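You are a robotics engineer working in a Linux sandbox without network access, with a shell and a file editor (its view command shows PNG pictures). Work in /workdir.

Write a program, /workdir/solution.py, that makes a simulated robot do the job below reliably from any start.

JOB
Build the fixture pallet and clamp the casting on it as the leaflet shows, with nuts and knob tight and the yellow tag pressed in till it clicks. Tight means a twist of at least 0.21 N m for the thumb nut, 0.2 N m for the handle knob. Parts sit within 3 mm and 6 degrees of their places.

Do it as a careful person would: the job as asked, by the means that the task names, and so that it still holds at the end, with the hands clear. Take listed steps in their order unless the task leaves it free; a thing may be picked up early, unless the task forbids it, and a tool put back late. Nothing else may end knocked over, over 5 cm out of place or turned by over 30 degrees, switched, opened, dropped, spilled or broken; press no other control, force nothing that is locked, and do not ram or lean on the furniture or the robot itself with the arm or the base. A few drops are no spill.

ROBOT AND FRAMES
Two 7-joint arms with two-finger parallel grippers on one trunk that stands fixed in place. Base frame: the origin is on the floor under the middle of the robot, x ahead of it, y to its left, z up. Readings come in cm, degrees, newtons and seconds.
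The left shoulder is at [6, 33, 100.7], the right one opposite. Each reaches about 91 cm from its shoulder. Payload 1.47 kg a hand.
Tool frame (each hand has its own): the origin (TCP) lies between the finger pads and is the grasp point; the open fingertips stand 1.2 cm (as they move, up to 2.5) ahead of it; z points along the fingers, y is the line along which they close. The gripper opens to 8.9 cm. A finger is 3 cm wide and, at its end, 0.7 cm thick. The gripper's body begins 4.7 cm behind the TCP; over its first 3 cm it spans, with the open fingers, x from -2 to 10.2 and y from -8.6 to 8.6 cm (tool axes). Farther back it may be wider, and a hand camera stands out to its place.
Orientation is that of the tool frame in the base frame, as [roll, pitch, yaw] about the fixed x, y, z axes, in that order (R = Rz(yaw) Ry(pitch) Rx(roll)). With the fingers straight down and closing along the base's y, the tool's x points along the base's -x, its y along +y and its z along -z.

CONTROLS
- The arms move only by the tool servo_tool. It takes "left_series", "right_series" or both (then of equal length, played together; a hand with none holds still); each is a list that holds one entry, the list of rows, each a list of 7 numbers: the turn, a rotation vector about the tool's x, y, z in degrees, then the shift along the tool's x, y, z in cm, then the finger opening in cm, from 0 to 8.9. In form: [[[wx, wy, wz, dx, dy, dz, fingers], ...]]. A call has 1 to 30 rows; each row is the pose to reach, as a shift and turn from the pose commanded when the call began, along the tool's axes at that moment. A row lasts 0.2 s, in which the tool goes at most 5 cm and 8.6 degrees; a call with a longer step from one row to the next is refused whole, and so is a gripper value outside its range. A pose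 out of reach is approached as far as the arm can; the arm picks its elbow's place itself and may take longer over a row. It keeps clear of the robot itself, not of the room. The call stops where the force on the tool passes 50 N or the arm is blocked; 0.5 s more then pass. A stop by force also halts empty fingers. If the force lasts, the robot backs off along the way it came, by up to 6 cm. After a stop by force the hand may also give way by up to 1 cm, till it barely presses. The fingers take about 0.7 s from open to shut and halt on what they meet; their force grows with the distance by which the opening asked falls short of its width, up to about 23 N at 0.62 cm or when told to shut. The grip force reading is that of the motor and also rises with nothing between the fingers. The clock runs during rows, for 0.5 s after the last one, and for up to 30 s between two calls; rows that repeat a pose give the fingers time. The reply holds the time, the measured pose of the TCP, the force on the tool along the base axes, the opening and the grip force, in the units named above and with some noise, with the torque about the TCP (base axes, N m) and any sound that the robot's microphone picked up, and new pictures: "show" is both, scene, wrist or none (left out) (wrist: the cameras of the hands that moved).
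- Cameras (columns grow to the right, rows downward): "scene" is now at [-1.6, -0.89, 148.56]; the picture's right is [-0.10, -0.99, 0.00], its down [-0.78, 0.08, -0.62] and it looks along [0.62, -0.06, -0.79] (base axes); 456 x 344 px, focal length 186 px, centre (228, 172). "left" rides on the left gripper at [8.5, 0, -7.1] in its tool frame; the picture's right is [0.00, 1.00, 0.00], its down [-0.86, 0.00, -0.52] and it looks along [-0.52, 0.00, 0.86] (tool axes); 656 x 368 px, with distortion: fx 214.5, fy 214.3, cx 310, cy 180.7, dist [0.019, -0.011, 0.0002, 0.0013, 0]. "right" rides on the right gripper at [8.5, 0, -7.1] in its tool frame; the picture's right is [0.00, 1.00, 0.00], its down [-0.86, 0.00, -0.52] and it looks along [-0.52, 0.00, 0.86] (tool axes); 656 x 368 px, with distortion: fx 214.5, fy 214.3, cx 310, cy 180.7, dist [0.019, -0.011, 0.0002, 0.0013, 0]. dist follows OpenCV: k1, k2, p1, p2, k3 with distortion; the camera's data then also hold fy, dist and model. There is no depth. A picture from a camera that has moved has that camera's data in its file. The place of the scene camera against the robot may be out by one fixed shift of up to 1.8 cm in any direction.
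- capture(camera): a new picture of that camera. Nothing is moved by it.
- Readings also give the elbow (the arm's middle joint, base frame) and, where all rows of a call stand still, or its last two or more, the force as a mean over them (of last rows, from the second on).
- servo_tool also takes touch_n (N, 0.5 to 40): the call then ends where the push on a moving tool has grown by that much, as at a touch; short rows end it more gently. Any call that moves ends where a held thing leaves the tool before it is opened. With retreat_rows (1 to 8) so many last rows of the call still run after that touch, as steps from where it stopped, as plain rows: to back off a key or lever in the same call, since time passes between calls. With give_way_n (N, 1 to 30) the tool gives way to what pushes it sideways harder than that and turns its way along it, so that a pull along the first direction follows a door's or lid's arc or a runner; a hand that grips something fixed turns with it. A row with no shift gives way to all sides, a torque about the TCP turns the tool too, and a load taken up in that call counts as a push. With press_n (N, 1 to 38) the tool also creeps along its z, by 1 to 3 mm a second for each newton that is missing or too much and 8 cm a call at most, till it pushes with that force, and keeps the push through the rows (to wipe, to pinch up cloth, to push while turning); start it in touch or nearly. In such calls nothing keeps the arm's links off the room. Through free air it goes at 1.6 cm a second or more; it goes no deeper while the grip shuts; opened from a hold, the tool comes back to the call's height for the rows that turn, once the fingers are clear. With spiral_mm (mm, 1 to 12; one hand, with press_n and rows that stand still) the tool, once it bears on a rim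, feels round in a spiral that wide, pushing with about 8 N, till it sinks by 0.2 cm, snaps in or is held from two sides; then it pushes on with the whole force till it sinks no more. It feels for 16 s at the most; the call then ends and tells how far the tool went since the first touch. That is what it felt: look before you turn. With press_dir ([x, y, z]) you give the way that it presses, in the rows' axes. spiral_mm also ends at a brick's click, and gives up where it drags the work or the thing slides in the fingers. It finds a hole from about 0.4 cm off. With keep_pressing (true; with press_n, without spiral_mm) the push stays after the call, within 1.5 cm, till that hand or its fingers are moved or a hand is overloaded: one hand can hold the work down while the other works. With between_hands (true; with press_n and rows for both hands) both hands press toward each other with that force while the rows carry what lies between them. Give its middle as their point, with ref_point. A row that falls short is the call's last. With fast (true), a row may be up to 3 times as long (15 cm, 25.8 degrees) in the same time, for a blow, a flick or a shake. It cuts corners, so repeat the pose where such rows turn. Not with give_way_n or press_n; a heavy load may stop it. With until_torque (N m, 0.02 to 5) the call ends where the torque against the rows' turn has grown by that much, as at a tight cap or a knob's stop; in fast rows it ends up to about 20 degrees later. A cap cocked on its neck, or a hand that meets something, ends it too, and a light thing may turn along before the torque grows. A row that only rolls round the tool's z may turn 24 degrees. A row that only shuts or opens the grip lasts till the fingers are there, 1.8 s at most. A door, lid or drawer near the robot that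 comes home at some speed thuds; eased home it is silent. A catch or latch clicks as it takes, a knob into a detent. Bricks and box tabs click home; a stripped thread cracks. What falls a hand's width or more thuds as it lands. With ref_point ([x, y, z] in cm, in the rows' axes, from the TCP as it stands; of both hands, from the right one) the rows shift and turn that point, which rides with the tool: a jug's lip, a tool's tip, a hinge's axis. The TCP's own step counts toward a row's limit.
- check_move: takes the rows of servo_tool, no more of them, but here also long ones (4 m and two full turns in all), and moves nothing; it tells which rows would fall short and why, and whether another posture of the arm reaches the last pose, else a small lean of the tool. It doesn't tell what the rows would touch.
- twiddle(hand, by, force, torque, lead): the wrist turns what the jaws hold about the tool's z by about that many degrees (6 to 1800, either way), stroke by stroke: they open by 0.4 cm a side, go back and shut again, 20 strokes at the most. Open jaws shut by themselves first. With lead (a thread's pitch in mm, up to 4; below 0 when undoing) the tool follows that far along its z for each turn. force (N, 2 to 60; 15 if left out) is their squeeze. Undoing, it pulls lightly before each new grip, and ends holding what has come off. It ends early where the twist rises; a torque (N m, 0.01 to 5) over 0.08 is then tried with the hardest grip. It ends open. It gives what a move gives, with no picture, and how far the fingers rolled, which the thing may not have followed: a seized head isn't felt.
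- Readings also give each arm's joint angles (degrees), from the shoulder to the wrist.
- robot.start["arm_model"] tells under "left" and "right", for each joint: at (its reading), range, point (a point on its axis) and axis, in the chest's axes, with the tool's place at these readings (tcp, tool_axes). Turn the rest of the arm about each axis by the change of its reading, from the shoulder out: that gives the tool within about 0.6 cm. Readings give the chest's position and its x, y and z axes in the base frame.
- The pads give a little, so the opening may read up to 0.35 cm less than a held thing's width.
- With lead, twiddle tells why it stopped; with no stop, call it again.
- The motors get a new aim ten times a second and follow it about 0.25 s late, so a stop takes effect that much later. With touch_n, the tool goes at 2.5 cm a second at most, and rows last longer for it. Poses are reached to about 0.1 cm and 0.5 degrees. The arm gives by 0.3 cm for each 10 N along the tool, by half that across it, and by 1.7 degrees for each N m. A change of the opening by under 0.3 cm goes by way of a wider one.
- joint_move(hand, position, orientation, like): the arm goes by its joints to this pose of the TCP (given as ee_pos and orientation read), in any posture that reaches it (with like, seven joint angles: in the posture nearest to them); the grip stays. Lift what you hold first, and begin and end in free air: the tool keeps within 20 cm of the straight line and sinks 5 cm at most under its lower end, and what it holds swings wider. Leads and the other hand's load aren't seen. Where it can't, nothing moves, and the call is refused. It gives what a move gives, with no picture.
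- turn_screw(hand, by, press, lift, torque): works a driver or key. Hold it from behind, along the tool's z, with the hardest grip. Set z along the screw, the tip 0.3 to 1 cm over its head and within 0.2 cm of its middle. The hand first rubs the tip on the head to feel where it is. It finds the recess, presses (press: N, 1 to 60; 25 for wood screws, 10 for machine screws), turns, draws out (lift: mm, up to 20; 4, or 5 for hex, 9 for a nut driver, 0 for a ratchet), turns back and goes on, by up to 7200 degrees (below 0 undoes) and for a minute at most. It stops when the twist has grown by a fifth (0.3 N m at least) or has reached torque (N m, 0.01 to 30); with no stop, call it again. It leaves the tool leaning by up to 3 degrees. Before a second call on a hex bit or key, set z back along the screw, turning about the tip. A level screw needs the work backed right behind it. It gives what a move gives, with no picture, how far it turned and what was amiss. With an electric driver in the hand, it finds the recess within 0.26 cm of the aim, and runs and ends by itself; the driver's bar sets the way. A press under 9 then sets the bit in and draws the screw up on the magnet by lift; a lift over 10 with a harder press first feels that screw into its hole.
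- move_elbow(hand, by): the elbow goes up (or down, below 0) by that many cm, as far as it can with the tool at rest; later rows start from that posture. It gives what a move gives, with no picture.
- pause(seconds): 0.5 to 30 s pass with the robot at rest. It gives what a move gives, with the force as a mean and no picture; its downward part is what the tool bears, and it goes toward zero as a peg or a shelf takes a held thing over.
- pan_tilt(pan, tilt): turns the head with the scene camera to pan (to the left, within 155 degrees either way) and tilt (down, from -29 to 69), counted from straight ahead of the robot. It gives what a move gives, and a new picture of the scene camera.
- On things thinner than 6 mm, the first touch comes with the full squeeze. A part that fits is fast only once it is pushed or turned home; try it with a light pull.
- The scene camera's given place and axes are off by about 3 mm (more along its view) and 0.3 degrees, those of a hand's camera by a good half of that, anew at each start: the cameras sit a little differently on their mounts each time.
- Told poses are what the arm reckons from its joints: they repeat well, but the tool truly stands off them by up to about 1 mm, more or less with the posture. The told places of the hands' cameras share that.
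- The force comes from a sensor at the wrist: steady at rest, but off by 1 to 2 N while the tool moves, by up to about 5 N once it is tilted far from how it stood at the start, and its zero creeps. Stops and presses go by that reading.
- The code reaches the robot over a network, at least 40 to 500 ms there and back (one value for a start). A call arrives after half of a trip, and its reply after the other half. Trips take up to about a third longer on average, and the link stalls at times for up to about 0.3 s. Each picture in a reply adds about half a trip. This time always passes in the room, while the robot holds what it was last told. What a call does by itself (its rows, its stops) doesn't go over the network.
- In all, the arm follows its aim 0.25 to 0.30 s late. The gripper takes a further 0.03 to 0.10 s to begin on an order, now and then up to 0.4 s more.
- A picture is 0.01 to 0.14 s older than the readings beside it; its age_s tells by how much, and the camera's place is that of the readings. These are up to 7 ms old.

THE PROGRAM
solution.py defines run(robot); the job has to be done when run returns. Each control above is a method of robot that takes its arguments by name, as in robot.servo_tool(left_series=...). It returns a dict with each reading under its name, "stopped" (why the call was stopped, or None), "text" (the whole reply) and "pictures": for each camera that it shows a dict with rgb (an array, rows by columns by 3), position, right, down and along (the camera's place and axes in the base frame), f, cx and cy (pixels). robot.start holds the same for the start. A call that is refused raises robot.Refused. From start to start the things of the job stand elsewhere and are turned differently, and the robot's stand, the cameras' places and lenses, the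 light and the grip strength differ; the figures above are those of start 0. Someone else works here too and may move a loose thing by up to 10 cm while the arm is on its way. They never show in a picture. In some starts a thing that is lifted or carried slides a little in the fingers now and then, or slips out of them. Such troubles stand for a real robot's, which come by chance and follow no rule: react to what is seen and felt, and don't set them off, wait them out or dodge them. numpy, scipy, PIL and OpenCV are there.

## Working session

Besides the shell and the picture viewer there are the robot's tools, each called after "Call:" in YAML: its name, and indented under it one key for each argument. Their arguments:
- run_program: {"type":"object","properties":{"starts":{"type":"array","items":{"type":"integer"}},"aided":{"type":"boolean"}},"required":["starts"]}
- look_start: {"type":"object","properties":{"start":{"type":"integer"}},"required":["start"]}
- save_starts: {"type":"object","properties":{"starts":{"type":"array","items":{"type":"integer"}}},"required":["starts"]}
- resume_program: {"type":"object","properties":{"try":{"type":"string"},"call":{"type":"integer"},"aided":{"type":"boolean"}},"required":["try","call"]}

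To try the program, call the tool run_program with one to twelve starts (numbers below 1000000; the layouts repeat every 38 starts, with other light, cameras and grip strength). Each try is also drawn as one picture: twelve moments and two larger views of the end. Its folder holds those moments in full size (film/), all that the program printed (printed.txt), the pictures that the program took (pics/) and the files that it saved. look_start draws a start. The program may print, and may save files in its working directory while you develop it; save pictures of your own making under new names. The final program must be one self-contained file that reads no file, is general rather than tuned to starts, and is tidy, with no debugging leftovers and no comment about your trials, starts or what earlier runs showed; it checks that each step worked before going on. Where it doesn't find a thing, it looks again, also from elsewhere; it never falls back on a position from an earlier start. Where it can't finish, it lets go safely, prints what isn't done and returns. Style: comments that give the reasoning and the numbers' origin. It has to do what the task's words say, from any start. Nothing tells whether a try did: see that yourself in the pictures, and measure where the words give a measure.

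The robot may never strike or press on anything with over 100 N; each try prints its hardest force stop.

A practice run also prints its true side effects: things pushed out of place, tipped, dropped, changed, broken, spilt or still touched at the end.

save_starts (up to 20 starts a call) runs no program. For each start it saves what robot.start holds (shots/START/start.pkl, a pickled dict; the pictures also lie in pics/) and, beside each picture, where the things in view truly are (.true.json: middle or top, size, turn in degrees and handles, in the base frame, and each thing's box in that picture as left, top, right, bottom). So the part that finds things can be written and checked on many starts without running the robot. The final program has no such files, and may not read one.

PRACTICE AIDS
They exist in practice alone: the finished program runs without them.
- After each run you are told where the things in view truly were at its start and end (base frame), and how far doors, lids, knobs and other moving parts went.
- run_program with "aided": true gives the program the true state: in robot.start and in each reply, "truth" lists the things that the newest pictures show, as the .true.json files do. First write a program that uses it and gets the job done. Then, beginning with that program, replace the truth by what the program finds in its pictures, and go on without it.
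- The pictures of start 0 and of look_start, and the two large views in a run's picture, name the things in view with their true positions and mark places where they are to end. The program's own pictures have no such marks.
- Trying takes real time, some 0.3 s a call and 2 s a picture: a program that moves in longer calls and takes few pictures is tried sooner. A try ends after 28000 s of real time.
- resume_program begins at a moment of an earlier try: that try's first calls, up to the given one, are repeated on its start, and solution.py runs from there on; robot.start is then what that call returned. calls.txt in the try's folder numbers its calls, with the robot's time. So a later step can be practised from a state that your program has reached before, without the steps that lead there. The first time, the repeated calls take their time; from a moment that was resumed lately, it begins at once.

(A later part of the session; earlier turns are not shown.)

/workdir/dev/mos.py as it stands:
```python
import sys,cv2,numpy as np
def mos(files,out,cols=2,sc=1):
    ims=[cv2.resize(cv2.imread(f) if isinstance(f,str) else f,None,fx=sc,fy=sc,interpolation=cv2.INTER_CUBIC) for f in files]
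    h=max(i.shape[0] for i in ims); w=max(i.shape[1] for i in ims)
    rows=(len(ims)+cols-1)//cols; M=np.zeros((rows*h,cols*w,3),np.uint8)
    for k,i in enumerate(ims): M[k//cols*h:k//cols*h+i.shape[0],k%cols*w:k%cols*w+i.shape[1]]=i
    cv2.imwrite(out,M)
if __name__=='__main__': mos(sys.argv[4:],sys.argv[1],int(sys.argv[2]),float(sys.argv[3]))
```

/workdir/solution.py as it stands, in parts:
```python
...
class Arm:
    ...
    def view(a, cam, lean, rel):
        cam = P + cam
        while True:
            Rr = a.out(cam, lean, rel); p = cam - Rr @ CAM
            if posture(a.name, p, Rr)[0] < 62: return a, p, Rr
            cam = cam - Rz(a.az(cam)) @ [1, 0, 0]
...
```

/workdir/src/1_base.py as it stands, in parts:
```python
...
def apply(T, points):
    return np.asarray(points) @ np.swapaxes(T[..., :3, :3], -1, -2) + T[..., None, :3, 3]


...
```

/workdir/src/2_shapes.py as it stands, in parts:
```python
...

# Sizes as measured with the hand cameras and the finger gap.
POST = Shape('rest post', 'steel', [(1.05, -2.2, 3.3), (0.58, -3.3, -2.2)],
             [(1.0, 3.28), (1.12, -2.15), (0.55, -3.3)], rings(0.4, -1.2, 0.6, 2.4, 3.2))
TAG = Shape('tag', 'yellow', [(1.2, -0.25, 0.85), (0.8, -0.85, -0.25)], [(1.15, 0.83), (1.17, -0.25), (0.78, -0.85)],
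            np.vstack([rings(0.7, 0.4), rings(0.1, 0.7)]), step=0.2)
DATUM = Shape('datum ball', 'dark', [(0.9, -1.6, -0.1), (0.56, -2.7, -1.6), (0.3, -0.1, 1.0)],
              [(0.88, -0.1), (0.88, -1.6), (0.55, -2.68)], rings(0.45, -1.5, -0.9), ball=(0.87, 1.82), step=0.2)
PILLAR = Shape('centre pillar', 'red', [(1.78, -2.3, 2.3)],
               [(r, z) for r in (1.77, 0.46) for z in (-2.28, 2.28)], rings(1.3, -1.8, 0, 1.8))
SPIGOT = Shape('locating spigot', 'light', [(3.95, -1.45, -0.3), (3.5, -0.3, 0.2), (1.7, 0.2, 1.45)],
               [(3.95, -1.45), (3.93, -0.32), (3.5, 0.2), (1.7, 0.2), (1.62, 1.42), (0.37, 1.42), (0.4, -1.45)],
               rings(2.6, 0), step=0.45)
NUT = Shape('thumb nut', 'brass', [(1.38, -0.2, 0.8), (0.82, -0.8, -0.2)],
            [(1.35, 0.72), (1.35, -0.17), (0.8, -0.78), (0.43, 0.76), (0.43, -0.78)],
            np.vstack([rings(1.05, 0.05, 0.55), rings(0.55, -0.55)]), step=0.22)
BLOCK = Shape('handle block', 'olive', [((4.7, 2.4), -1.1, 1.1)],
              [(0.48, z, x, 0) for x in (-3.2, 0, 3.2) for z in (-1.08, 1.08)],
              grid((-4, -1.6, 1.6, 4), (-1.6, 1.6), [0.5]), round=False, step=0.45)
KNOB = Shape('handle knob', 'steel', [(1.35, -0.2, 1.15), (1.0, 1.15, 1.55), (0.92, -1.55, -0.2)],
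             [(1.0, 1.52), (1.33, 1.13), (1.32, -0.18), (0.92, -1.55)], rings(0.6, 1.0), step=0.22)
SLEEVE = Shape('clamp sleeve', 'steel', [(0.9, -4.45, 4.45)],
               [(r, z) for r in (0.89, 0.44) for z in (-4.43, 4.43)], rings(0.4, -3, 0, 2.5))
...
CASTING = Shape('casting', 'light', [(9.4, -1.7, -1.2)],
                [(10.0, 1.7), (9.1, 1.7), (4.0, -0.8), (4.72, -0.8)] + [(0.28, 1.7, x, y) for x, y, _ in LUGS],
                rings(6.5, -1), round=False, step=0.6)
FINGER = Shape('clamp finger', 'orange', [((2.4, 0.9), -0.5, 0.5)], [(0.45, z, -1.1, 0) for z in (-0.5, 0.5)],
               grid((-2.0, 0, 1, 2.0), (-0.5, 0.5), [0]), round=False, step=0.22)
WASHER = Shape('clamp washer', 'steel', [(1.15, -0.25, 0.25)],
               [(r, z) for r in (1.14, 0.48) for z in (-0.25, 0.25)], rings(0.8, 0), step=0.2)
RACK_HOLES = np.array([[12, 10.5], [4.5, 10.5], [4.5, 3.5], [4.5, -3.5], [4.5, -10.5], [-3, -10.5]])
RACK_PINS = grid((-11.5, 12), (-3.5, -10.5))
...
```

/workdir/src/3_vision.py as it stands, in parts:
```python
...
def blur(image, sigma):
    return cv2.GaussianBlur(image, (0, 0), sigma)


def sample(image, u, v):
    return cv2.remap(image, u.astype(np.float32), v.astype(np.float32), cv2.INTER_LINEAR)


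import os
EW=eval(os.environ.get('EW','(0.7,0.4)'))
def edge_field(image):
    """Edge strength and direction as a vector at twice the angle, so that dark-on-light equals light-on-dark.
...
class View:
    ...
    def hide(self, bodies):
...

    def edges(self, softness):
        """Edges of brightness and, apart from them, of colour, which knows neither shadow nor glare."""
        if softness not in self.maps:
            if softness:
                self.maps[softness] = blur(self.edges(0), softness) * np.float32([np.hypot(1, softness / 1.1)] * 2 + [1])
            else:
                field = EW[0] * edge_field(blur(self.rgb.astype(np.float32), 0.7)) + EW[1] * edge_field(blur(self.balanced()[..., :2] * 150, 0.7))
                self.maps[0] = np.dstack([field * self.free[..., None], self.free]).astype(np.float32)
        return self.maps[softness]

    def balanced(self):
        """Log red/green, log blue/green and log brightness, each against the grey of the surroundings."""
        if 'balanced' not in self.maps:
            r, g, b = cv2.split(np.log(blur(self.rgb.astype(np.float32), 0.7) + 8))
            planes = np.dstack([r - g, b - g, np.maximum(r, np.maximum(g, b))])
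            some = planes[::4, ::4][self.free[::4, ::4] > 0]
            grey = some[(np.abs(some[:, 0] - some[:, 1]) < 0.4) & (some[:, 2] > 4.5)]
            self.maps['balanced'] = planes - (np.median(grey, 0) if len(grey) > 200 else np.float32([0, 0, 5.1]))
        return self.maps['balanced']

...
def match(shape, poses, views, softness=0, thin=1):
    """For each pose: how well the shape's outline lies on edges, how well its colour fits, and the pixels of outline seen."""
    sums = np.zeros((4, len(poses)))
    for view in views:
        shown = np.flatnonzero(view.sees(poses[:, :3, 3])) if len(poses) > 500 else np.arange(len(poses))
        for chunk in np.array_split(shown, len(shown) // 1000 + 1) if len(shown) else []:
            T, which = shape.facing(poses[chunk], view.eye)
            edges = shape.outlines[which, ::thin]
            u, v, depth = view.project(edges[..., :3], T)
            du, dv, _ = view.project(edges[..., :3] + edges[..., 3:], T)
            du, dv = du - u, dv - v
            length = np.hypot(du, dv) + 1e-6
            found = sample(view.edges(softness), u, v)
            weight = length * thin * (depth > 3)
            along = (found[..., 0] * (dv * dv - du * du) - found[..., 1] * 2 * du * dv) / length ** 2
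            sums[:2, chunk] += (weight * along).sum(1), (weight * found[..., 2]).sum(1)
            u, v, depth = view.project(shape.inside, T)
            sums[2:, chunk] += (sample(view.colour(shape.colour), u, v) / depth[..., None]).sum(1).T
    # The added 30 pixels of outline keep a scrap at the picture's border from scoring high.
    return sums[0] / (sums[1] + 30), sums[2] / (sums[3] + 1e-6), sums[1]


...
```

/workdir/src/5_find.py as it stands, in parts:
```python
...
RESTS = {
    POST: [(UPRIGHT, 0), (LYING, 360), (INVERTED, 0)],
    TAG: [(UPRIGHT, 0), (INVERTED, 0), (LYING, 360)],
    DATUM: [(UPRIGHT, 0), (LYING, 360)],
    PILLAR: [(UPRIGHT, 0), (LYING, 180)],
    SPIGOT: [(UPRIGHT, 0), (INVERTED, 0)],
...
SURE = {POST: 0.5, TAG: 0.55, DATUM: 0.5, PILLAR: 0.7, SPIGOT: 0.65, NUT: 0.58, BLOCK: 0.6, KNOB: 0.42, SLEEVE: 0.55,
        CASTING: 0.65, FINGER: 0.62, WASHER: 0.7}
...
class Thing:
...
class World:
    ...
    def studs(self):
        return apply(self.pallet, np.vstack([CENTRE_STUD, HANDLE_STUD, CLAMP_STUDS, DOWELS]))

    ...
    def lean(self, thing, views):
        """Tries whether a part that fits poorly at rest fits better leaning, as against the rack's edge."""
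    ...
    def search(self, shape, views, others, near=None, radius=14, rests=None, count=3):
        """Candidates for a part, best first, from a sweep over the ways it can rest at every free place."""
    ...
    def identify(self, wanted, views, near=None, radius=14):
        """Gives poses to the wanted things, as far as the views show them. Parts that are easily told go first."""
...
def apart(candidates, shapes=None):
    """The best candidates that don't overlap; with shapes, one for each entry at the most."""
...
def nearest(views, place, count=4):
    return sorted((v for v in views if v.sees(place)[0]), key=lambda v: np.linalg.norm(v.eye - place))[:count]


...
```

```bash
cd /workdir; cat src/5_find.py; cat dev/lib.py dev/t8.py
```

```text
# ---------------------------------------------------------------- the table and what lies on it

# The studs in the pallet's frame: x, y and the height of the tip over the plate.
CENTRE_STUD, HANDLE_STUD = np.array([0, 0, 8.45]), np.array([-15.2, 0, 2.75])
CLAMP_STUDS = np.array([[9.5, 7.55, 11.55], [-9.5, -7.55, 11.55]])
DOWELS = np.array([[-15.2, 3.2, 0.9], [-15.2, -3.2, 0.9]])
TONGUE = -0.3           # the top of the pallet's tongue against the plate
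CELL = 0.2              # of the height map

UPRIGHT, LYING, ON_SIDE, INVERTED = np.eye(3), turn(Y * 90), turn(X * 90), turn(X * 180)
# How each part can rest: its axes, and the turn about the vertical after which it looks the same (0: any turn).
RESTS = {
    POST: [(UPRIGHT, 0), (LYING, 360), (INVERTED, 0)],
    TAG: [(UPRIGHT, 0), (INVERTED, 0), (LYING, 360)],
    DATUM: [(UPRIGHT, 0), (LYING, 360)],
    PILLAR: [(UPRIGHT, 0), (LYING, 180)],
    SPIGOT: [(UPRIGHT, 0), (INVERTED, 0)],
    NUT: [(UPRIGHT, 0), (LYING, 360), (INVERTED, 0)],
    BLOCK: [(UPRIGHT, 180), (ON_SIDE, 180)],
    KNOB: [(UPRIGHT, 0), (INVERTED, 0), (LYING, 360)],
    SLEEVE: [(UPRIGHT, 0), (LYING, 180)],
    CASTING: [(UPRIGHT, 36)],
    FINGER: [(UPRIGHT, 360), (ON_SIDE, 360)],
    WASHER: [(UPRIGHT, 0)],
}


# The merit that a part usually exceeds when it is fitted in the right attitude.
SURE = {POST: 0.5, TAG: 0.55, DATUM: 0.5, PILLAR: 0.7, SPIGOT: 0.65, NUT: 0.58, BLOCK: 0.6, KNOB: 0.42, SLEEVE: 0.55,
        CASTING: 0.65, FINGER: 0.62, WASHER: 0.7}
INVENTORY = [POST] * 4 + [NUT] * 3 + [SLEEVE, FINGER, WASHER] * 2 + [TAG, DATUM, PILLAR, SPIGOT, BLOCK, KNOB, CASTING]


class Thing:
    def __init__(self, shape, T=None, merit=0.0):
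        self.shape, self.pose, self.merit = shape, T, merit
        self.leaning = self.placed = False
        self.views = []

    @property
    def place(self):
        return self.pose[:3, 3]


class World:
    """What is known of the table: the pallet, the rack, the leaflet and the parts."""

    def __init__(self, pallet):
        self.pallet, self.rack, self.leaflet = pallet, None, None
        self.things = [Thing(shape) for shape in INVENTORY]

    def on_pallet(self, point):
        return apply(self.pallet, [point])[0]

    def on_table(self, points, margin=0):
        """The table runs from 24.5 before the pallet's middle and 60 to either side; the leaflet closes it off."""
        x, y, _ = np.moveaxis(apply(inverse(self.pallet), points), -1, 0)
        inside = (x > margin - 24.5) & (x < 32) & (abs(y) < 60 - margin)
        if self.leaflet is not None:
            q = apply(inverse(self.leaflet), points)
            inside &= (q[..., 2] > margin) | (abs(q[..., 1]) > 21 + margin)
        return inside

    def floor(self, points):
        """The height of the table, rack or pallet under points."""
        x, y, _ = np.moveaxis(apply(inverse(self.pallet), points), -1, 0)
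        height = np.where((abs(x) < 12.5) & (abs(y) < 8.75), PLATE,
                          np.where((abs(x + 15) < 2.7) & (abs(y) < 4.6), PLATE + TONGUE, TABLE))
        if self.rack is not None:
            q = apply(inverse(self.rack), points)
            height = np.where((abs(q[..., 0]) < 15.5) & (abs(q[..., 1]) < 13.5), TABLE + 1.6, height)
        return height

    def gap(self, shape, poses):
        """How far the part hangs over what is under it (below 0: sinks in). Stems and washers may be in the rack."""
        points = apply(poses, shape.surface[::2] * (0.9, 0.9, 1))
        gap = (points[..., 2] - self.floor(points)).min(-1)
        if self.rack is not None:
            local = apply(inverse(self.rack), poses[:, :3, 3])[:, None, :2]
            upright = poses[:, 2, 2] > 0.97
            if shape in (POST, TAG, DATUM):
                gap += (shape.solids[0][1] - shape.low) * (upright & (np.linalg.norm(local - RACK_HOLES, axis=2).min(1) < 0.6))
            if shape is WASHER:     # the pins have a collar 0.8 high
                gap -= 0.8 * (np.linalg.norm(local - RACK_PINS, axis=2).min(1) < 0.6)
        return gap

    def settled(self, shape, poses):
        return pose(poses[:, :3, 3] - np.outer(self.gap(shape, poses), Z), poses[:, :3, :3])

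    def find_rack(self, views):
        places = grid(span(-25, 25, 2), span(-55, 55, 2), [TABLE + 0.8 - PLATE])
        poses = self.pallet @ pose(places)
        start = poses[match(RACK, poses, views, 3, 4)[1].argmax()]
        start, _ = fit(RACK, start, views, (2, 2, 0, 0, 0, 5))
        self.rack, score = fit(RACK, start, views, (0.4, 0.4, 0, 0, 0, 1.5))
        if score < 0.25:
            self.rack = None
        return self.rack is not None

    def find_leaflet(self, views, scene):
        """It stands behind the pallet, leaning back by 30 degrees; the head sees all of it, the hands its foot."""
        sheet = spin(Y, -60) @ pose((15.9, 0, 0))
        starts = grid(span(12, 34, 1), span(-36, 36, 1.5), span(-20, 20, 4))
        poses = self.pallet @ pose(np.c_[starts[:, :2], np.full(len(starts), TABLE - PLATE)],
                                   turn(np.outer(starts[:, 2], Z))) @ sheet
        best = poses[np.argsort(-merit(LEAFLET, poses, [scene], 1.5, 2))[:200]]
        start = best[merit(LEAFLET, best, views + [scene], 3, 2).argmax()]
        self.leaflet, score = fit(LEAFLET, start, views + [scene], (1, 1.2, 0, 0, 0, 3), rounds=9)
        return score

    def studs(self):
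        return apply(self.pallet, np.vstack([CENTRE_STUD, HANDLE_STUD, CLAMP_STUDS, DOWELS]))

    def heights(self, without=()):
        """A map of the top of everything; cell (i, j) lies at x = i CELL, y = j CELL - 100."""
        top = np.full((int(130 / CELL), int(200 / CELL)), TABLE, np.float32)

        def cover(points, height):
            outline = cv2.convexHull(np.round((points[:, 1::-1] + (100, 0)) / CELL).astype(np.int32))
            x, y, w, h = cv2.boundingRect(outline)
            patch = top[max(y, 0):y + h, max(x, 0):x + w]
            mask = np.zeros(patch.shape, np.uint8)
            if mask.size:
                cv2.fillConvexPoly(mask, outline - np.int32([max(x, 0), max(y, 0)]), 1)
                patch[mask > 0] = np.maximum(patch[mask > 0], height)

        cover(apply(self.pallet, grid((-12.5, 12.5), (-8.75, 8.75), [0])), PLATE)
        cover(apply(self.pallet, grid((-17.7, 0), (-4.6, 4.6), [0])), PLATE + TONGUE)
        cover(apply(self.pallet, grid((-18.5, 15), (-10, 10), [0])), TABLE + 1.8)      # the rail under it
        for x, y, z in self.studs():
            cover(circle(0.4, 0, 8, x, y), z)
        if self.rack is not None:
            cover(apply(self.rack, grid((-15.5, 15.5), (-13.5, 13.5), [0])), TABLE + 1.6)
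            for x, y in RACK_PINS:
                cover(apply(self.rack, circle(0.4, 0, 8, x, y)), TABLE + (2.9 if x < 0 else 5.0))
        if self.leaflet is not None:
            for up in span(-15.5, 15.5, 1.0):       # in strips, with 0.5 to spare and the stand behind
                strip = apply(self.leaflet, grid([up], (-21.5, 21.5), [0.5]))
                cover(np.vstack([strip, strip + 12 * unit(self.leaflet[:3, 0] * (1, 1, 0))]), strip[0, 2] + 0.9)
        for thing in self.things:
            if thing.pose is None or thing in without:
                continue
            if thing.shape is CASTING:
                for a in range(0, 360, 6):
                    cover(apply(thing.pose @ spin(Z, a), grid((9.0, 10.1), (-0.6, 0.6), [1.7])), thing.place[2] + 1.7)
                for x, y, _ in LUGS:
                    cover(apply(thing.pose, circle(0.65, 1.7, 8, x, y)), thing.place[2] + 1.7)
                cover(apply(thing.pose, circle(9.1, 0, 40)), thing.place[2] - 0.4)
                continue
            for size, low, high in thing.shape.solids + ([(0.87, 1, 2.7)] if thing.shape.ball else []):
                points = apply(thing.pose, grid((-size[0], size[0]), (-size[1], size[1]), (low, high)) if np.ndim(size)
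                               else np.vstack([circle(size, low, 16), circle(size, high, 16)]))
                cover(points, points[:, 2].max())
        return top

    def hide(self, views, others):
        """Marks in the views what the tall ones among the other parts cover."""
        bodies = [apply(thing.pose, thing.shape.surface[::3]) for thing in others if thing.shape is not CASTING]
        bodies = [points for points in bodies if points[:, 2].max() > TABLE + 4]
        for view in views:
            view.hide(bodies)

    def possible(self, shape, poses, others):
        """Which poses lie on the table and clear of the studs, of the other parts and of the rack's and pallet's sides."""
        points = apply(poses, shape.inside[::2])
        clear = self.on_table(points, 0.3) & (points[..., 2] > self.floor(points) - 0.1)
        for other in others:
            if np.linalg.norm(poses[:, :3, 3] - other.place, axis=1).min() < shape.radius + other.shape.radius + 1:
                local = apply(inverse(other.pose), points)
                clear &= ~other.shape.holds(local, 0.15)
                if other.shape is CASTING:      # something may have fallen into it, but not into its wall
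                    clear &= (abs(np.hypot(local[..., 0], local[..., 1]) - 9.6) > 1.3) | (local[..., 2] < -3)
        studs = np.linalg.norm(poses[:, None, :2, 3] - self.studs()[:4, :2], axis=2).min(1)
        return clear.all(1) & ((studs > 0.9) | (poses[:, 2, 3] > PLATE + 3))

    def refine(self, shape, start, views, slack=0.4, leaning=False):
        """Fits a part near start: resting as it is there or, if leaning, in any attitude that touches the floor."""
        views = nearest(views, start[:3, 3])
        if not views:
            return start, -1.0
        swing = np.degrees(slack / shape.radius) * 1.2
        if leaning:
            return fit(shape, start, views, (slack, slack, slack, swing, swing, 0 if shape.round else swing),
                       start[:3, :3], rounds=9, cost=lambda T: 0.4 * np.maximum(abs(self.gap(shape, T)) - 0.15, 0))
        still = shape.round and abs(start[2, 2]) > 0.99
        for _ in range(2):      # once more if it turns out to stand on something else
            T, score = fit(shape, start, views, (slack, slack, 0, 0, 0, 0 if still else swing))
            start = self.settled(shape, T[None])[0]
            if abs(start[2, 3] - T[2, 3]) < 0.1:
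                return T, score
        return T, score - 0.1

    def lean(self, thing, views):
        """Tries whether a part that fits poorly at rest fits better leaning, as against the rack's edge."""
        shape = thing.shape
        views = nearest(views, thing.place)
        poses = pose(thing.place + RANDOM.normal(0, 0.5, (2500, 3)), Rotation.random(2500, RANDOM).as_matrix())
        poses = self.settled(shape, poses)
        poses = poses[np.argsort(-merit(shape, poses, views, 1.5, 2))]
        starts = [thing.pose] + list(poses[:3])
        T, score = max((self.refine(shape, start, views, 0.3, True) for start in starts), key=lambda r: r[1])
        if score > thing.merit + 0.05:
            thing.pose, thing.merit, thing.leaning = T, score - 0.05, True

    def search(self, shape, views, others, near=None, radius=14, rests=None, count=3):
        """Candidates for a part, best first, from a sweep over the ways it can rest at every free place."""
        step = 1.0 if shape.radius > 4 and shape.colour != 'steel' else 0.6
        places = apply(self.pallet, grid(span(-25, 32, step), span(-60, 60, step), [TABLE - PLATE]))
        places = places[self.on_table(places) & (near is None or np.linalg.norm(places[:, :2] - near[:2], axis=1) < radius)]
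        places[:, 2] = self.floor(places)
        found = []
        for axes, period in rests or RESTS[shape]:
            middles = places - Z * (shape.surface @ axes.T)[:, 2].min()
            if self.rack is not None and axes is UPRIGHT and shape in (WASHER, POST, TAG, DATUM):
                fixtures = apply(self.rack, np.c_[np.vstack([RACK_PINS, RACK_HOLES]), np.zeros(10)])
                middles = np.vstack([middles, self.settled(shape, pose(fixtures))[:, :3, 3]])
            yaws = turn(np.outer(np.arange(0, period or 1, min(20, 50 / shape.radius)), Z)) @ axes
            spots = middles + axes @ shape.inside.mean(0) * (0, 0, 1) + Z * (shape.high if shape.colour == 'steel' and not period else 0)
            poses = pose(middles[promising(shape, spots, views, 1500 if period > 40 else 5000)][:, None], yaws[:1])
            if shape is CASTING:    # its rings tell where it is; only then do the lugs tell its turn
                poses = poses[np.argsort(-merit(shape, poses[:, 0], views, 3, 4))[:20]]
            poses = pose(poses[..., :3, 3], yaws).reshape(-1, 4, 4)
            poses = poses[self.possible(shape, poses, others)] if len(poses) else poses
            if not len(poses):
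                continue
            poses = poses[np.argsort(-merit(shape, poses, views, 3, 4))[:1500]]
            poses = poses[np.argsort(-merit(shape, poses, views, 1.5, 2))]
            for _ in range(count):
                if len(poses):
                    thing = Thing(shape, *self.refine(shape, poses[0], views))
                    if period == 360 and thing.merit > 0.2:     # the sweep is too coarse to tell the ends apart
                        other = Thing(shape, *self.refine(shape, end_for_end(shape, thing.pose), views))
                        thing = max(thing, other, key=lambda t: t.merit)
                    if self.possible(shape, thing.pose[None], others)[0]:
                        found.append(thing)
                    poses = poses[np.linalg.norm(poses[:, :2, 3] - poses[0, :2, 3], axis=1) > 1.5]
        return sorted(found, key=lambda thing: -thing.merit)

    def identify(self, wanted, views, near=None, radius=14):
        """Gives poses to the wanted things, as far as the views show them. Parts that are easily told go first."""
        for thing in wanted:
            thing.pose, thing.merit = None, 0.0
        for kinds in ([CASTING], [BLOCK], [SPIGOT], [PILLAR], [SLEEVE], [WASHER], [DATUM], [POST], [FINGER], [NUT, TAG], [KNOB]):
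            group = [thing for thing in wanted if thing.shape in kinds]
            others = [thing for thing in self.things if thing.pose is not None]
            shapes = [shape for shape in kinds if any(thing.shape is shape for thing in group)]
            if group:
                self.hide(views, others)
            found = []
            for stage in ('upright', 'fallen', 'leaning'):
                for shape in shapes:
                    rests = RESTS[shape][:1] if stage == 'upright' else RESTS[shape][1:]
                    if stage != 'leaning' and rests:
                        found += self.search(shape, views, others, near, radius, rests, len(group) + 1)
                if stage == 'leaning':
                    for thing in apart(found)[:len(group) + 1]:
                        if thing.shape in (PILLAR, FINGER, NUT, TAG, WASHER, DATUM) and -0.1 < thing.merit < SURE[thing.shape]:
                            for twin in [Thing(shape, thing.pose, -1.0) for shape in shapes if shape is not thing.shape] + [thing]:
                                self.lean(twin, views)
                                found.append(twin)
                best = apart(found, [thing.shape for thing in group])
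                if sum(thing.merit > SURE[thing.shape] for thing in best) == len(group):
                    break
            for thing in group:
                mine = next((t for t in best if t.shape is thing.shape and t.merit > 0.45 * SURE[t.shape]), None)
                if mine:
                    best.remove(mine)
                    thing.pose, thing.merit, thing.leaning = mine.pose, mine.merit, mine.leaning
                    thing.views = nearest(views, mine.place)


def apart(candidates, shapes=None):
    """The best candidates that don't overlap; with shapes, one for each entry at the most."""
    kept, shapes = [], shapes and list(shapes)
    for thing in sorted(candidates, key=lambda t: -t.merit / SURE[t.shape]):
        inside = apply(thing.pose, np.vstack([thing.shape.inside, [0, 0, 0]]))
        if (shapes is None or thing.shape in shapes) and \
                not any(k.shape.holds(apply(inverse(k.pose), inside), 0.2).mean() > 0.2 for k in kept):
            kept.append(thing)
            if shapes is not None:
                shapes.remove(thing.shape)
    return kept


def end_for_end(shape, T):
    """The same lying part with its ends swapped, its main body staying where it is."""
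    middle = pose(Z * np.mean(shape.solids[0][1:]))
    body = T @ middle
    return pose(body[:3, 3], turn(Z * 180) @ body[:3, :3]) @ inverse(middle)


def nearest(views, place, count=4):
    return sorted((v for v in views if v.sees(place)[0]), key=lambda v: np.linalg.norm(v.eye - place))[:count]


def promising(shape, middles, views, count):
    """Indices of the middles that are worth a closer look: of the part's colour, with edges round about."""
    sums = np.zeros((3, len(middles)))
    for view in views:
        shown = np.flatnonzero(view.sees(middles))
        if len(shown):
            u, v, _ = view.project(middles[shown])
            sums[:, shown] += sample(view.around(shape.colour), u[None], v[None])[0].T
    colour, busy = sums[:2] / (sums[2] + 0.01)
    if shape.radius > 4.2 and shape.colour == 'light':
        return np.flatnonzero(sums[2] > 0.5)
    order = np.argsort(-busy * colour)[:count]
    return order[colour[order] > 0.2]

import glob, json, pickle, sys, time, os
sys.path.insert(0,'/workdir/dev')
for f in sorted(glob.glob('/workdir/src/[0-9]*.py')): exec(compile(open(f).read(), f, 'exec'))
from mos import mos
np.set_printoptions(precision=2, suppress=True, linewidth=200)
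def loadpic(path):
    d=json.load(open(path.replace('.png','.json'))); d['rgb']=cv2.imread(path)[:,:,::-1].copy(); return d
def draw(shape,T,view,half=None,size=240,col=(255,0,255),gamma=.8):
    u,v,d=view.project(T[None,:3,3]); half=half or (shape.radius*1.35+.3)*view.K[0,0]/d[0]
    s=size/2/half; A=np.array([[s,0,size/2-s*u[0]],[0,s,size/2-s*v[0]]])
    im=cv2.warpAffine(view.rgb[:,:,::-1],A,(size,size),flags=cv2.INTER_CUBIC); im=(255*(im/255.)**gamma).astype(np.uint8)
    if col:
        TT,E=shape.facing(T[None],view.eye); E=shape.outlines[E]; u,v,_=view.project(E[...,:3],TT); vis=np.abs(E[...,3:]).sum(-1)
        for a,b,w in zip(u[0],v[0],vis[0]):
            if w: cv2.circle(im,(int((a*s+A[0,2])*16),int((b*s+A[1,2])*16)),16,col,-1,cv2.LINE_AA,4)
    return im
def label(im,t): cv2.putText(im,t,(2,12),0,.42,(0,0,0),3); cv2.putText(im,t,(2,12),0,.42,(0,255,255),1); return im
RUNS=sorted(glob.glob('/workdir/runs/011_*'))+sorted(glob.glob('/workdir/runs/008_*'))
def survey_data(run):
    views={s:[View(loadpic(f),opening=8.9) for f in sorted(glob.glob(f'{run}/pics/*_{s}.png'))[1:]] for s in ('left','right')}
    scene=View(loadpic(sorted(glob.glob(f'{run}/pics/*_scene.png'))[-1]))
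    truth=pickle.load(open(f'{run}/truth.pkl','rb')) if os.path.exists(f'{run}/truth.pkl') else []
    return views,scene,truth
def calibrated(run):
    views,scene,truth=survey_data(run); f=f'{run}/cal.pkl'
    if not os.path.exists(f):
        P,err,n=calibrate(views,rough_pallet(scene)); pickle.dump((P,err,{s:views[s][0].mount for s in views}),open(f,'wb'))
    P,err,m=pickle.load(open(f,'rb'))
    for s in views:
        for v in views[s]: v.mount=m[s]
    return views,scene,truth,P,err
KINDS={s.name:s for s in (POST,TAG,DATUM,PILLAR,SPIGOT,NUT,BLOCK,KNOB,SLEEVE,CASTING,FINGER,WASHER)}
def best_views(views,p,n=4):
    vs=[v for v in views if v.sees(p)[0]]
    return sorted(vs,key=lambda v:np.linalg.norm(v.eye-p))[:n]
def plane_pic(views,T,w,h,s):
    """median picture of the rectangle +-w/2 (x, rows) by +-h/2 (y, columns) in frame T"""
    a=-(np.arange(int(w*s))+.5)/s+w/2; b=-(np.arange(int(h*s))+.5)/s+h/2
    P=apply(T,grid(a,b,[0])); st=[]
    for v in views:
        u,w_,d=v.project(P); u=u.reshape(len(a),-1); w_=w_.reshape(len(a),-1)
        im=sample(v.rgb,u,w_).astype(np.float32); ok=(sample(v.free*255,u,w_)>250)&(d.reshape(len(a),-1)>3); im[~ok]=np.nan; st.append(im)
    import warnings; warnings.simplefilter('ignore')
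    return np.nan_to_num(np.nanmedian(st,0))[:,:,::-1].astype(np.uint8).copy()
def ticks(im,w,h,s,st=5):
    for x in np.arange(-100,100,st):
        r=int((w/2-x)*s); c=int((h/2-x)*s)
        cv2.line(im,(0,r),(im.shape[1],r),(0,200,0)); cv2.putText(im,str(x),(0,r-1),0,.4,(255,0,255))
        cv2.line(im,(c,0),(c,im.shape[0]),(0,200,0)); cv2.putText(im,str(x),(c,10),0,.4,(255,0,255))
    return im
from lib import *
cv2.setNumThreads(1)
def one(run):
    views,scene,truth,P,err=calibrated(run); V=views['left']+views['right']
    W=World(P); W.rack,W.leaflet=pickle.load(open(run+'/fix.pkl','rb')); t=time.time()
    W.identify(W.things,V); out=f'{run[-7:]} {time.time()-t:.0f}s'; last=None; ims=[]
    for th in sorted(W.things,key=lambda t:t.shape.name):
        if th.shape is not last: out+=' '+th.shape.name[-4:]+':'; last=th.shape
        if th.pose is None: out+='NONE,'; continue
        tr=[x for x in truth if x['name']==th.shape.name and np.linalg.norm(th.place-x['centre'])<.5]; tilt=angle(th.pose[:3,2],Z)
        ok='?' if not tr else '' if min(abs(tr[0]['tilt']-tilt),abs(180-tr[0]['tilt']-tilt))<7 else f'!{tr[0]["tilt"]}'
        out+=f'{int(th.merit*100)}'+(f'@{tilt:.0f}' if tilt>1 else '')+ok+','
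        if tilt>1 or th.merit<.42 or ok.startswith('!'): ims.append(label(draw(th.shape,th.pose,th.views[0],size=190),f'{run[-7:]} {th.merit:.2f} {tilt:.0f}{ok}'))
    for x in truth:
        if not any(th.pose is not None and th.shape.name==x['name'] and np.linalg.norm(th.place-x['centre'])<.5 for th in W.things): out+=f'\n   MISSED {x["name"]} {x["centre"]} {x["tilt"]}'
    pickle.dump([(th.shape.name,th.pose,th.merit,th.leaning) for th in W.things],open(run+'/found.pkl','wb'))
    return out,ims
if __name__=='__main__':
    from multiprocessing import Pool
    I=[]
    with Pool(2) as p:
        for o,ims in p.imap(one,RUNS): print(o); I+=ims
    mos(I,'pics/a.png',10)
```

```bash
cd /workdir; cat dev/core.py; cat solution.py | head -150
```

```text
import numpy as np, cv2, pickle, time
from scipy.spatial.transform import Rotation as Rot
np.set_printoptions(precision=2, suppress=True, linewidth=200)
def rpy(o): return Rot.from_euler('xyz', o, degrees=True).as_matrix()
def turn(v): return Rot.from_rotvec(v, degrees=True).as_matrix()
def Rz(a): return turn([0, 0, a])
def Ry(a): return turn([0, a, 0])
def Rx(a): return turn([a, 0, 0])
DOWN = np.diag([-1., 1., -1.])
SH = {'left': np.array([6, 33, 100.7]), 'right': np.array([6, -33, 100.7])}
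CAM = np.array([8.5, 0, -7.1])
def unit(v): return v / np.linalg.norm(v)
def split(R):
    z = R[:, 2]; ax = np.cross([0, 0, -1.], z); s = np.linalg.norm(ax)
    lean = ax / s * np.degrees(np.arctan2(s, -z[2])) if s > 1e-9 else np.zeros(3)
    Y = turn(-lean) @ R @ DOWN
    return lean, np.degrees(np.arctan2(Y[1, 0], Y[0, 0]))
def posture(name, p, R):
    z = R[:, 2]; F = p - 24.7 * z - SH[name]
    u = unit(np.array([F[0], F[1], 0]) + 20 * np.array([z[0], z[1], 0]))
    for _ in range(8):
        W = F - 7.6 * u; d = np.linalg.norm(W); r = np.hypot(W[0], W[1])
        e = np.arctan2(W[2], r) - np.arccos(np.clip((35.1**2 + d * d - 29.77**2) / (2 * 35.1 * d), -1, 1)) - np.radians(12.7)
        f = np.array([W[0] / r * np.cos(e), W[1] / r * np.cos(e), np.sin(e)])
        u = unit(f - (f @ z) * z)
    return np.array([d, np.degrees(np.arccos(f @ z)), np.degrees(np.arctan2(u @ R[:, 1], u @ R[:, 0]))])
class Arm:
    def __init__(s, robot, name):
        s.robot, s.name = robot, name
        s.take(robot.start); s.p, s.R = s.mp, s.mR
        s.g = min(8.9, robot.start[name + '_finger_gap'])
        if robot.start[name + '_grip_force'] > 3: s.g = 0.
    def take(s, r):
        s.last = r
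        s.mp = np.array(r[s.name + '_ee_pos'], float); s.mR = rpy(r[s.name + '_orientation'])
        s.q = np.array(r[s.name + '_joint angles']); s.gap = r[s.name + '_finger_gap']
        s.F = np.array(r[s.name + '_force']); s.T = np.array(r[s.name + '_torque']); s.grip = r[s.name + '_grip_force']
        return r
    def az(s, p): return np.degrees(np.arctan2(p[1] - SH[s.name][1], p[0] - SH[s.name][0]))
    def rows(s, P):
        return [[[float(v) for v in (*Rot.from_matrix(s.R.T @ R).as_rotvec(degrees=True), *(s.R.T @ (p - s.p)), s.g)] for p, R in P]]
    def done(s, r, P, free=True):
        s.take(r); s.p, s.R = P[-1]
        if r['stopped'] or not free or np.linalg.norm(s.mp - s.p) > 0.5: s.p, s.R = s.mp, s.mR
    def path(s, p, R, step=4.5, ang=8.0, n=None):
        l0, y0 = split(s.R); l1, y1 = split(R)
        j7 = s.q[6] if s.name == 'left' else -s.q[6]
        want = posture(s.name, p, R)[2]
        dy = (y1 - y0 + 180) % 360 - 180
        if abs(dy) > 20 or np.linalg.norm(p - s.p) > 10:
            dy += 360 * np.round((want - j7 + s.az(p) - s.az(s.p) - dy) / 360)
        n = n or int(max(1, np.ceil(np.linalg.norm(p - s.p) / step), np.ceil((abs(dy) + np.linalg.norm(l1 - l0)) / ang)))
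        return [(s.p + (p - s.p) * t, turn(l0 + (l1 - l0) * t) @ Rz(y0 + dy * t) @ DOWN) for t in np.arange(1, n + 1) / n]
    def go(s, p=None, R=None, g=None, step=4.5, ang=8.0, hold=0, **kw):
        p = s.p if p is None else np.array(p, float)
        R = s.R if R is None else R
        if g is not None: s.g = g
        P = s.path(p, R, step, ang)
        P += [P[-1]] * hold
        for i in range(0, len(P), 20):
            r = s.robot.servo_tool(**{s.name + '_series': s.rows(P[i:i + 20])}, **kw)
            s.done(r, P[i:i + 20], not ({'press_n', 'give_way_n'} & set(kw)))
            if r['stopped']: break
        if (r['stopped'] and 'touch_n' not in kw) or (np.linalg.norm(s.mp - p) > 0.5 and not kw):
            print('SHORT', s.name, r['stopped'], s.mp, p, s.q, extra(r))
        return r
    def pic(s):
        return s.robot.capture(camera=s.name)['pictures'][s.name]
    def out(s, p, lean, rel=180):
        return Rz(s.az(p)) @ Ry(-lean) @ Rz(rel) @ DOWN
def both(goals, show=None):
    n = max(len(a.path(np.array(p, float), R)) for a, p, R in goals)
    PP = [a.path(np.array(p, float), R, n=n) for a, p, R in goals]
    for i in range(0, n, 20):
        kw = {'show': show} if show and i + 20 >= n else {}
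        r = goals[0][0].robot.servo_tool(**{a.name + '_series': a.rows(P[i:i + 20]) for (a, _, _), P in zip(goals, PP)}, **kw)
        for (a, _, _), P in zip(goals, PP): a.done(r, P[i:i + 20])
    for a, p, R in goals:
        if np.linalg.norm(a.mp - p) > .5: print('SHORT', a.name, a.mp, p, a.q, extra(r))
    return r
def extra(r):
    return ' | '.join(l for l in r['text'].split('\n') if not l.startswith(('left_', 'right_', 'chest', 'head', 'time_s', 'left joints', 'right joints')))
import numpy as np, cv2, pickle, time
from scipy.spatial.transform import Rotation as Rot
np.set_printoptions(precision=2, suppress=True, linewidth=200)
def rpy(o): return Rot.from_euler('xyz', o, degrees=True).as_matrix()
def turn(v): return Rot.from_rotvec(v, degrees=True).as_matrix()
def Rz(a): return turn([0, 0, a])
def Ry(a): return turn([0, a, 0])
def Rx(a): return turn([a, 0, 0])
DOWN = np.diag([-1., 1., -1.])
SH = {'left': np.array([6, 33, 100.7]), 'right': np.array([6, -33, 100.7])}
CAM = np.array([8.5, 0, -7.1])
def unit(v): return v / np.linalg.norm(v)
def split(R):
    z = R[:, 2]; ax = np.cross([0, 0, -1.], z); s = np.linalg.norm(ax)
    lean = ax / s * np.degrees(np.arctan2(s, -z[2])) if s > 1e-9 else np.zeros(3)
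    Y = turn(-lean) @ R @ DOWN
    return lean, np.degrees(np.arctan2(Y[1, 0], Y[0, 0]))
def posture(name, p, R):
    z = R[:, 2]; F = p - 24.7 * z - SH[name]
    u = unit(np.array([F[0], F[1], 0]) + 20 * np.array([z[0], z[1], 0]))
    for _ in range(8):
        W = F - 7.6 * u; d = np.linalg.norm(W); r = np.hypot(W[0], W[1])
        e = np.arctan2(W[2], r) - np.arccos(np.clip((35.1**2 + d * d - 29.77**2) / (2 * 35.1 * d), -1, 1)) - np.radians(12.7)
        f = np.array([W[0] / r * np.cos(e), W[1] / r * np.cos(e), np.sin(e)])
        u = unit(f - (f @ z) * z)
    return np.array([d, np.degrees(np.arccos(f @ z)), np.degrees(np.arctan2(u @ R[:, 1], u @ R[:, 0]))])
class Arm:
    def __init__(s, robot, name):
        s.robot, s.name = robot, name
        s.take(robot.start); s.p, s.R = s.mp, s.mR
        s.g = min(8.9, robot.start[name + '_finger_gap'])
        if robot.start[name + '_grip_force'] > 3: s.g = 0.
    def take(s, r):
        s.last = r
        s.mp = np.array(r[s.name + '_ee_pos'], float); s.mR = rpy(r[s.name + '_orientation'])
        s.q = np.array(r[s.name + '_joint angles']); s.gap = r[s.name + '_finger_gap']
        s.F = np.array(r[s.name + '_force']); s.T = np.array(r[s.name + '_torque']); s.grip = r[s.name + '_grip_force']
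        return r
    def az(s, p): return np.degrees(np.arctan2(p[1] - SH[s.name][1], p[0] - SH[s.name][0]))
    def rows(s, P):
        return [[[float(v) for v in (*Rot.from_matrix(s.R.T @ R).as_rotvec(degrees=True), *(s.R.T @ (p - s.p)), s.g)] for p, R in P]]
    def done(s, r, P, free=True):
        s.take(r); s.p, s.R = P[-1]
        if r['stopped'] or not free or np.linalg.norm(s.mp - s.p) > 0.5: s.p, s.R = s.mp, s.mR
    def path(s, p, R, step=4.5, ang=8.0, n=None):
        l0, y0 = split(s.R); l1, y1 = split(R)
        j7 = s.q[6] if s.name == 'left' else -s.q[6]
        want = posture(s.name, p, R)[2]
        dy = (y1 - y0 + 180) % 360 - 180
        if abs(dy) > 20 or np.linalg.norm(p - s.p) > 10:
            dy += 360 * np.round((want - j7 + s.az(p) - s.az(s.p) - dy) / 360)
        n = n or int(max(1, np.ceil(np.linalg.norm(p - s.p) / step), np.ceil((abs(dy) + np.linalg.norm(l1 - l0)) / ang)))
        return [(s.p + (p - s.p) * t, turn(l0 + (l1 - l0) * t) @ Rz(y0 + dy * t) @ DOWN) for t in np.arange(1, n + 1) / n]
    def go(s, p=None, R=None, g=None, step=4.5, ang=8.0, hold=0, **kw):
        p = s.p if p is None else np.array(p, float)
        R = s.R if R is None else R
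        if g is not None: s.g = g
        P = s.path(p, R, step, ang)
        P += [P[-1]] * hold
        for i in range(0, len(P), 20):
            r = s.robot.servo_tool(**{s.name + '_series': s.rows(P[i:i + 20])}, **kw)
            s.done(r, P[i:i + 20], not ({'press_n', 'give_way_n'} & set(kw)))
            if r['stopped']: break
        if (r['stopped'] and 'touch_n' not in kw) or (np.linalg.norm(s.mp - p) > 0.5 and not kw):
            print('SHORT', s.name, r['stopped'], s.mp, p, s.q, extra(r))
        return r
    def pic(s):
        return s.robot.capture(camera=s.name)['pictures'][s.name]
    def out(s, p, lean, rel=180):
        return Rz(s.az(p)) @ Ry(-lean) @ Rz(rel) @ DOWN
def both(goals, show=None):
    n = max(len(a.path(np.array(p, float), R)) for a, p, R in goals)
    PP = [a.path(np.array(p, float), R, n=n) for a, p, R in goals]
    for i in range(0, n, 20):
        kw = {'show': show} if show and i + 20 >= n else {}
        r = goals[0][0].robot.servo_tool(**{a.name + '_series': a.rows(P[i:i + 20]) for (a, _, _), P in zip(goals, PP)}, **kw)
        for (a, _, _), P in zip(goals, PP): a.done(r, P[i:i + 20])
    for a, p, R in goals:
        if np.linalg.norm(a.mp - p) > .5: print('SHORT', a.name, a.mp, p, a.q, extra(r))
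    return r
def extra(r):
    return ' | '.join(l for l in r['text'].split('\n') if not l.startswith(('left_', 'right_', 'chest', 'head', 'time_s', 'left joints', 'right joints')))
import numpy as np, cv2, json
def load(path):
    d=json.load(open(path.replace('.png','.json')))
    d={k:(np.array(v,float) if isinstance(v,list) else v) for k,v in d.items()}
    d['rgb']=cv2.imread(path)[:,:,::-1].copy()
    return d
def KD(c):
    return np.array([[c['f'],0,c['cx']],[0,c.get('fy',c['f']),c['cy']],[0,0,1.]]), np.array(c.get('dist',np.zeros(5)),float)
def axes(c): return np.array([c['right'],c['down'],c['along']],float)
def proj(c,P):
    P=np.asarray(P,float); sh=P.shape[:-1]
    q=(P.reshape(-1,3)-c['position'])@axes(c).T
    K,D=KD(c)
    x=q[:,0]/q[:,2]; y=q[:,1]/q[:,2]; r2=x*x+y*y
    k=1+D[0]*r2+D[1]*r2*r2
    xd=x*k+2*D[2]*x*y+D[3]*(r2+2*x*x); yd=y*k+D[2]*(r2+2*y*y)+2*D[3]*x*y
    return np.stack([K[0,0]*xd+K[0,2],K[1,1]*yd+K[1,2]],-1).reshape(sh+(2,))
def ray(c,uv):
    K,D=KD(c); uv=np.asarray(uv,float); sh=uv.shape[:-1]
    n=cv2.undistortPoints(uv.reshape(-1,1,2),K,D).reshape(-1,2)
    d=np.c_[n,np.ones(len(n))]@axes(c)
    return (d/np.linalg.norm(d,axis=1)[:,None]).reshape(sh+(3,))
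def onz(c,uv,z):
    d=ray(c,uv); t=(z-c['position'][2])/d[...,2]
    return c['position']+d*t[...,None]
def tri(obs):
    A=np.zeros((3,3));b=np.zeros(3)
    for c,uv in obs:
        d=ray(c,uv); M=np.eye(3)-np.outer(d,d); A+=M; b+=M@c['position']
    return np.linalg.solve(A,b)
def ortho(c,o,ex,ey,w,h,s):
    u,v=np.meshgrid((np.arange(int(w*s))+.5)/s,(np.arange(int(h*s))+.5)/s)
    P=np.array(o)+u[...,None]*np.array(ex)+v[...,None]*np.array(ey)
    m=proj(c,P).astype(np.float32)
    return cv2.remap(c['rgb'],m[...,0],m[...,1],cv2.INTER_CUBIC)
def save(p,im): cv2.imwrite(p,np.ascontiguousarray(im[:,:,::-1]) if im.ndim==3 else im)

def run(robot):
    L = Arm(robot, 'left'); R = Arm(robot, 'right')
    t=time.time()
    both([(L, [42, 42, 108], Rz(180) @ DOWN), (R, [42, -48, 108], Rz(180) @ DOWN)])
    sc = robot.pan_tilt(pan=0, tilt=48)['pictures']['scene']
    g = ortho(sc, [100, 50, 77], [0, -1, 0], [-1, 0, 0], 100, 85, 2).astype(np.float32).mean(2)
    T = np.ones((72, 46), np.float32); T[5:55, 6:41] = 0; T[55:66, 14:33] = 0
    s = cv2.matchTemplate(np.log(g + 10), T, cv2.TM_CCOEFF_NORMED)
    i, j = np.unravel_index(s.argmax(), s.shape)
    P = np.array([100 - (i + 30) / 2, 50 - (j + 23.5) / 2, 0]); print('pallet', P, s.max())
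    T = {}
    def view(a, cam, lean, rel):
        cam = P + cam
        while True:
            Rr = a.out(cam, lean, rel); p = cam - Rr @ CAM
            if posture(a.name, p, Rr)[0] < 62: return a, p, Rr
            cam = cam - Rz(a.az(cam)) @ [1, 0, 0]
    for l, r in [(([-5, 46, 103], 0, 180), ([-5, -50, 103], 0, 180)), (([5, 44, 103], 25, 180), ([6, -50, 103], 25, 180)),
                 (([-5, 26, 103], 0, 180), ([6, -33, 103], 25, 180)), (([6, 14, 104], 20, 180), ([-5, -32, 103], 0, 180)),
                 (([-4, 2, 102], 0, 100), ([-16, -42, 103], 0, 130)), (([-4, 8, 102], 0, 250), ([-5, -24, 103], 0, 230)),
                 (([-10, 34, 103], 0, 230), ([7, -14, 104], 25, 180)), (([-5, 46, 103], 0, 180), ([-6, -6, 102], 0, 110))]:
        res = both([view(L, *l), view(R, *r)], 'wrist')
        for x in res.get('truth', []): T[(x['name'], tuple(x['centre']))] = x
    res = R.go(*view(R, [-6, 0, 102], 0, 260)[1:], show='wrist')
    pickle.dump(list(T.values()), open('truth.pkl', 'wb'))
    import sys
    with open('moves.txt', 'w') as f:
        p0 = R.p.copy()
        for d in [(0,0,0),(0,0,0),(.03,0,0),(.06,0,0),(.09,0,0),(.12,0,0),(.06,0,0),(0,0,0),(0,.05,0),(0,.1,0),(0,0,0),(0,0,-1),(0,0,-2),(0,0,0),(0,0,-1),(0,0,-2)]:
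            R.go(p0 + d); print(d, R.mp - R.p, Rot.from_matrix(R.R.T @ R.mR).as_rotvec(degrees=True), file=f)
        R.take(robot.pause(seconds=1)); print('pause', R.mp - R.p, file=f)
```

```bash
cd /workdir; python - <<'E'
import re
p='src/3_vision.py'; s=open(p).read()
s=s.replace("import os\nEW=eval(os.environ.get('EW','(0.7,0.4)'))\n","")
old=s[s.index("    def edges(self, softness):"):s.index("    def balanced(self):")]
new='''    def edges(self, softness, coloured=False):
        """The edges and whether a pixel is free. For coloured parts edges of hue count too: they know neither shadow nor glare."""
        key = softness, coloured
        if key not in self.maps:
            if softness:
                gain = np.float32([np.hypot(1, softness / 1.1)] * 2 + [1])      # makes up for what the blur takes
                self.maps[key] = blur(self.edges(0, coloured), softness) * gain
            else:
                field = edge_field(blur(self.rgb.astype(np.float32), 0.7))
                if coloured:
                    field = 0.7 * field + 0.4 * edge_field(blur(self.balanced()[..., :2] * 150, 0.7))
                self.maps[key] = np.dstack([field * self.free[..., None], self.free]).astype(np.float32)
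        return self.maps[key]

'''
s=s.replace(old,new)
s=s.replace("found = sample(view.edges(softness), u, v)","found = sample(view.edges(softness, shape.colour in BRIGHT), u, v)")
open(p,'w').write(s)
p='src/2_shapes.py'; s=open(p).read()
s=s.replace("\n# Sizes as measured","BRIGHT = ('red', 'orange', 'yellow', 'brass')\n\n# Sizes as measured")
open(p,'w').write(s)
p='src/5_find.py'; s=open(p).read()
s=s.replace("""                fixtures = apply(self.rack, np.c_[np.vstack([RACK_PINS, RACK_HOLES]), np.zeros(10)])
""","""                fixtures = apply(self.rack, np.pad(RACK_PINS if shape is WASHER else RACK_HOLES, ((0, 0), (0, 1))))
""")
s=s.replace("""            spots = middles + axes @ shape.inside.mean(0) * (0, 0, 1) + Z * (shape.high if shape.colour == 'steel' and not period else 0)
""","""            # Of a standing steel part only the top shows well.
            spots = middles + Z * (shape.high if shape.colour == 'steel' and not period else 0)
""")
s=s.replace("""        studs = np.linalg.norm(poses[:, None, :2, 3] - self.studs()[:4, :2], axis=2).min(1)
        return clear.all(1) & ((studs > 0.9) | (poses[:, 2, 3] > PLATE + 3))
""","""        pins = self.studs()[:4, :2]
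        if self.rack is not None and shape is not WASHER:
            pins = np.vstack([pins, apply(self.rack, np.pad(RACK_PINS, ((0, 0), (0, 1))))[:, :2]])
        apart_by = np.linalg.norm(poses[:, None, :2, 3] - pins, axis=2).min(1)
        return clear.all(1) & ((apart_by > 0.9) | (poses[:, 2, 3] > PLATE + 3))
""")
old=s[s.index("    def identify(self"):s.index("def apart(")]
new='''    def identify(self, wanted, views, near=None, radius=14):
        """Gives poses to the wanted things, as far as the views show them.

        Parts that are easily told go first, since each takes its place from the rest. Standing posts hide much,
        so they come early; lying ones are hard to see and come late.
        """
        for thing in wanted:
            thing.pose, thing.merit = None, 0.0
        order = [CASTING], [BLOCK], [SPIGOT], [PILLAR], [SLEEVE], [WASHER], [DATUM], [POST], [FINGER], [NUT, TAG], [POST], [KNOB]
        for i, kinds in enumerate(order):
            early = kinds in order[i + 1:]
            group = [thing for thing in wanted if thing.shape in kinds and thing.pose is None]
            if not group:
                continue
            others = [thing for thing in self.things if thing.pose is not None]
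            shapes = [shape for shape in kinds if any(thing.shape is shape for thing in group)]
            self.hide(views, others)
            found = []
            for stage in ['upright'] + ([] if early else ['fallen', 'leaning']):
                for shape in shapes:
                    rests = RESTS[shape][:1] if stage == 'upright' else RESTS[shape][1:]
                    if stage != 'leaning' and rests:
                        found += self.search(shape, views, others, near, radius, rests, len(group) + 2)
                if stage == 'leaning':
                    for thing in apart(found)[:len(group) + 1]:
                        if thing.shape in (PILLAR, FINGER, NUT, TAG, WASHER, DATUM) and -0.1 < thing.merit < SURE[thing.shape]:
                            for twin in [Thing(shape, thing.pose, -1.0) for shape in shapes if shape is not thing.shape] + [thing]:
                                self.lean(twin, views)
                                found.append(twin)
                best = apart(found, [thing.shape for thing in group])
                if sum(thing.merit > SURE[thing.shape] for thing in best) == len(group):
                    break
            for thing in group:
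                mine = next((t for t in best if t.shape is thing.shape and t.merit > (0.9 if early else 0.45) * SURE[t.shape]), None)
                if mine:
                    best.remove(mine)
                    thing.pose, thing.merit, thing.leaning = mine.pose, mine.merit, mine.leaning
                    thing.views = nearest(views, mine.place)


'''
s=s.replace(old,new)
open(p,'w').write(s)
E
cd dev; OPENBLAS_NUM_THREADS=1 PYTHONPATH=. bash -c 'cd ..; time python dev/t8.py'
```

```text
Traceback (most recent call last):
  File "/workdir/dev/t8.py", line 1, in <module>
    from lib import *
  File "/workdir/dev/lib.py", line 3, in <module>
    for f in sorted(glob.glob('/workdir/src/[0-9]*.py')): exec(compile(open(f).read(), f, 'exec'))
                                                          ~~~~^^^^^^^^^^^^^^^^^^^^^^^^^^^^^^^^^^^^
  File "/workdir/src/1_base.py", line 7, in <module>
    import cv2
ModuleNotFoundError: No module named 'cv2'

real	0m0.056s
user	0m0.049s
sys	0m0.005s
```

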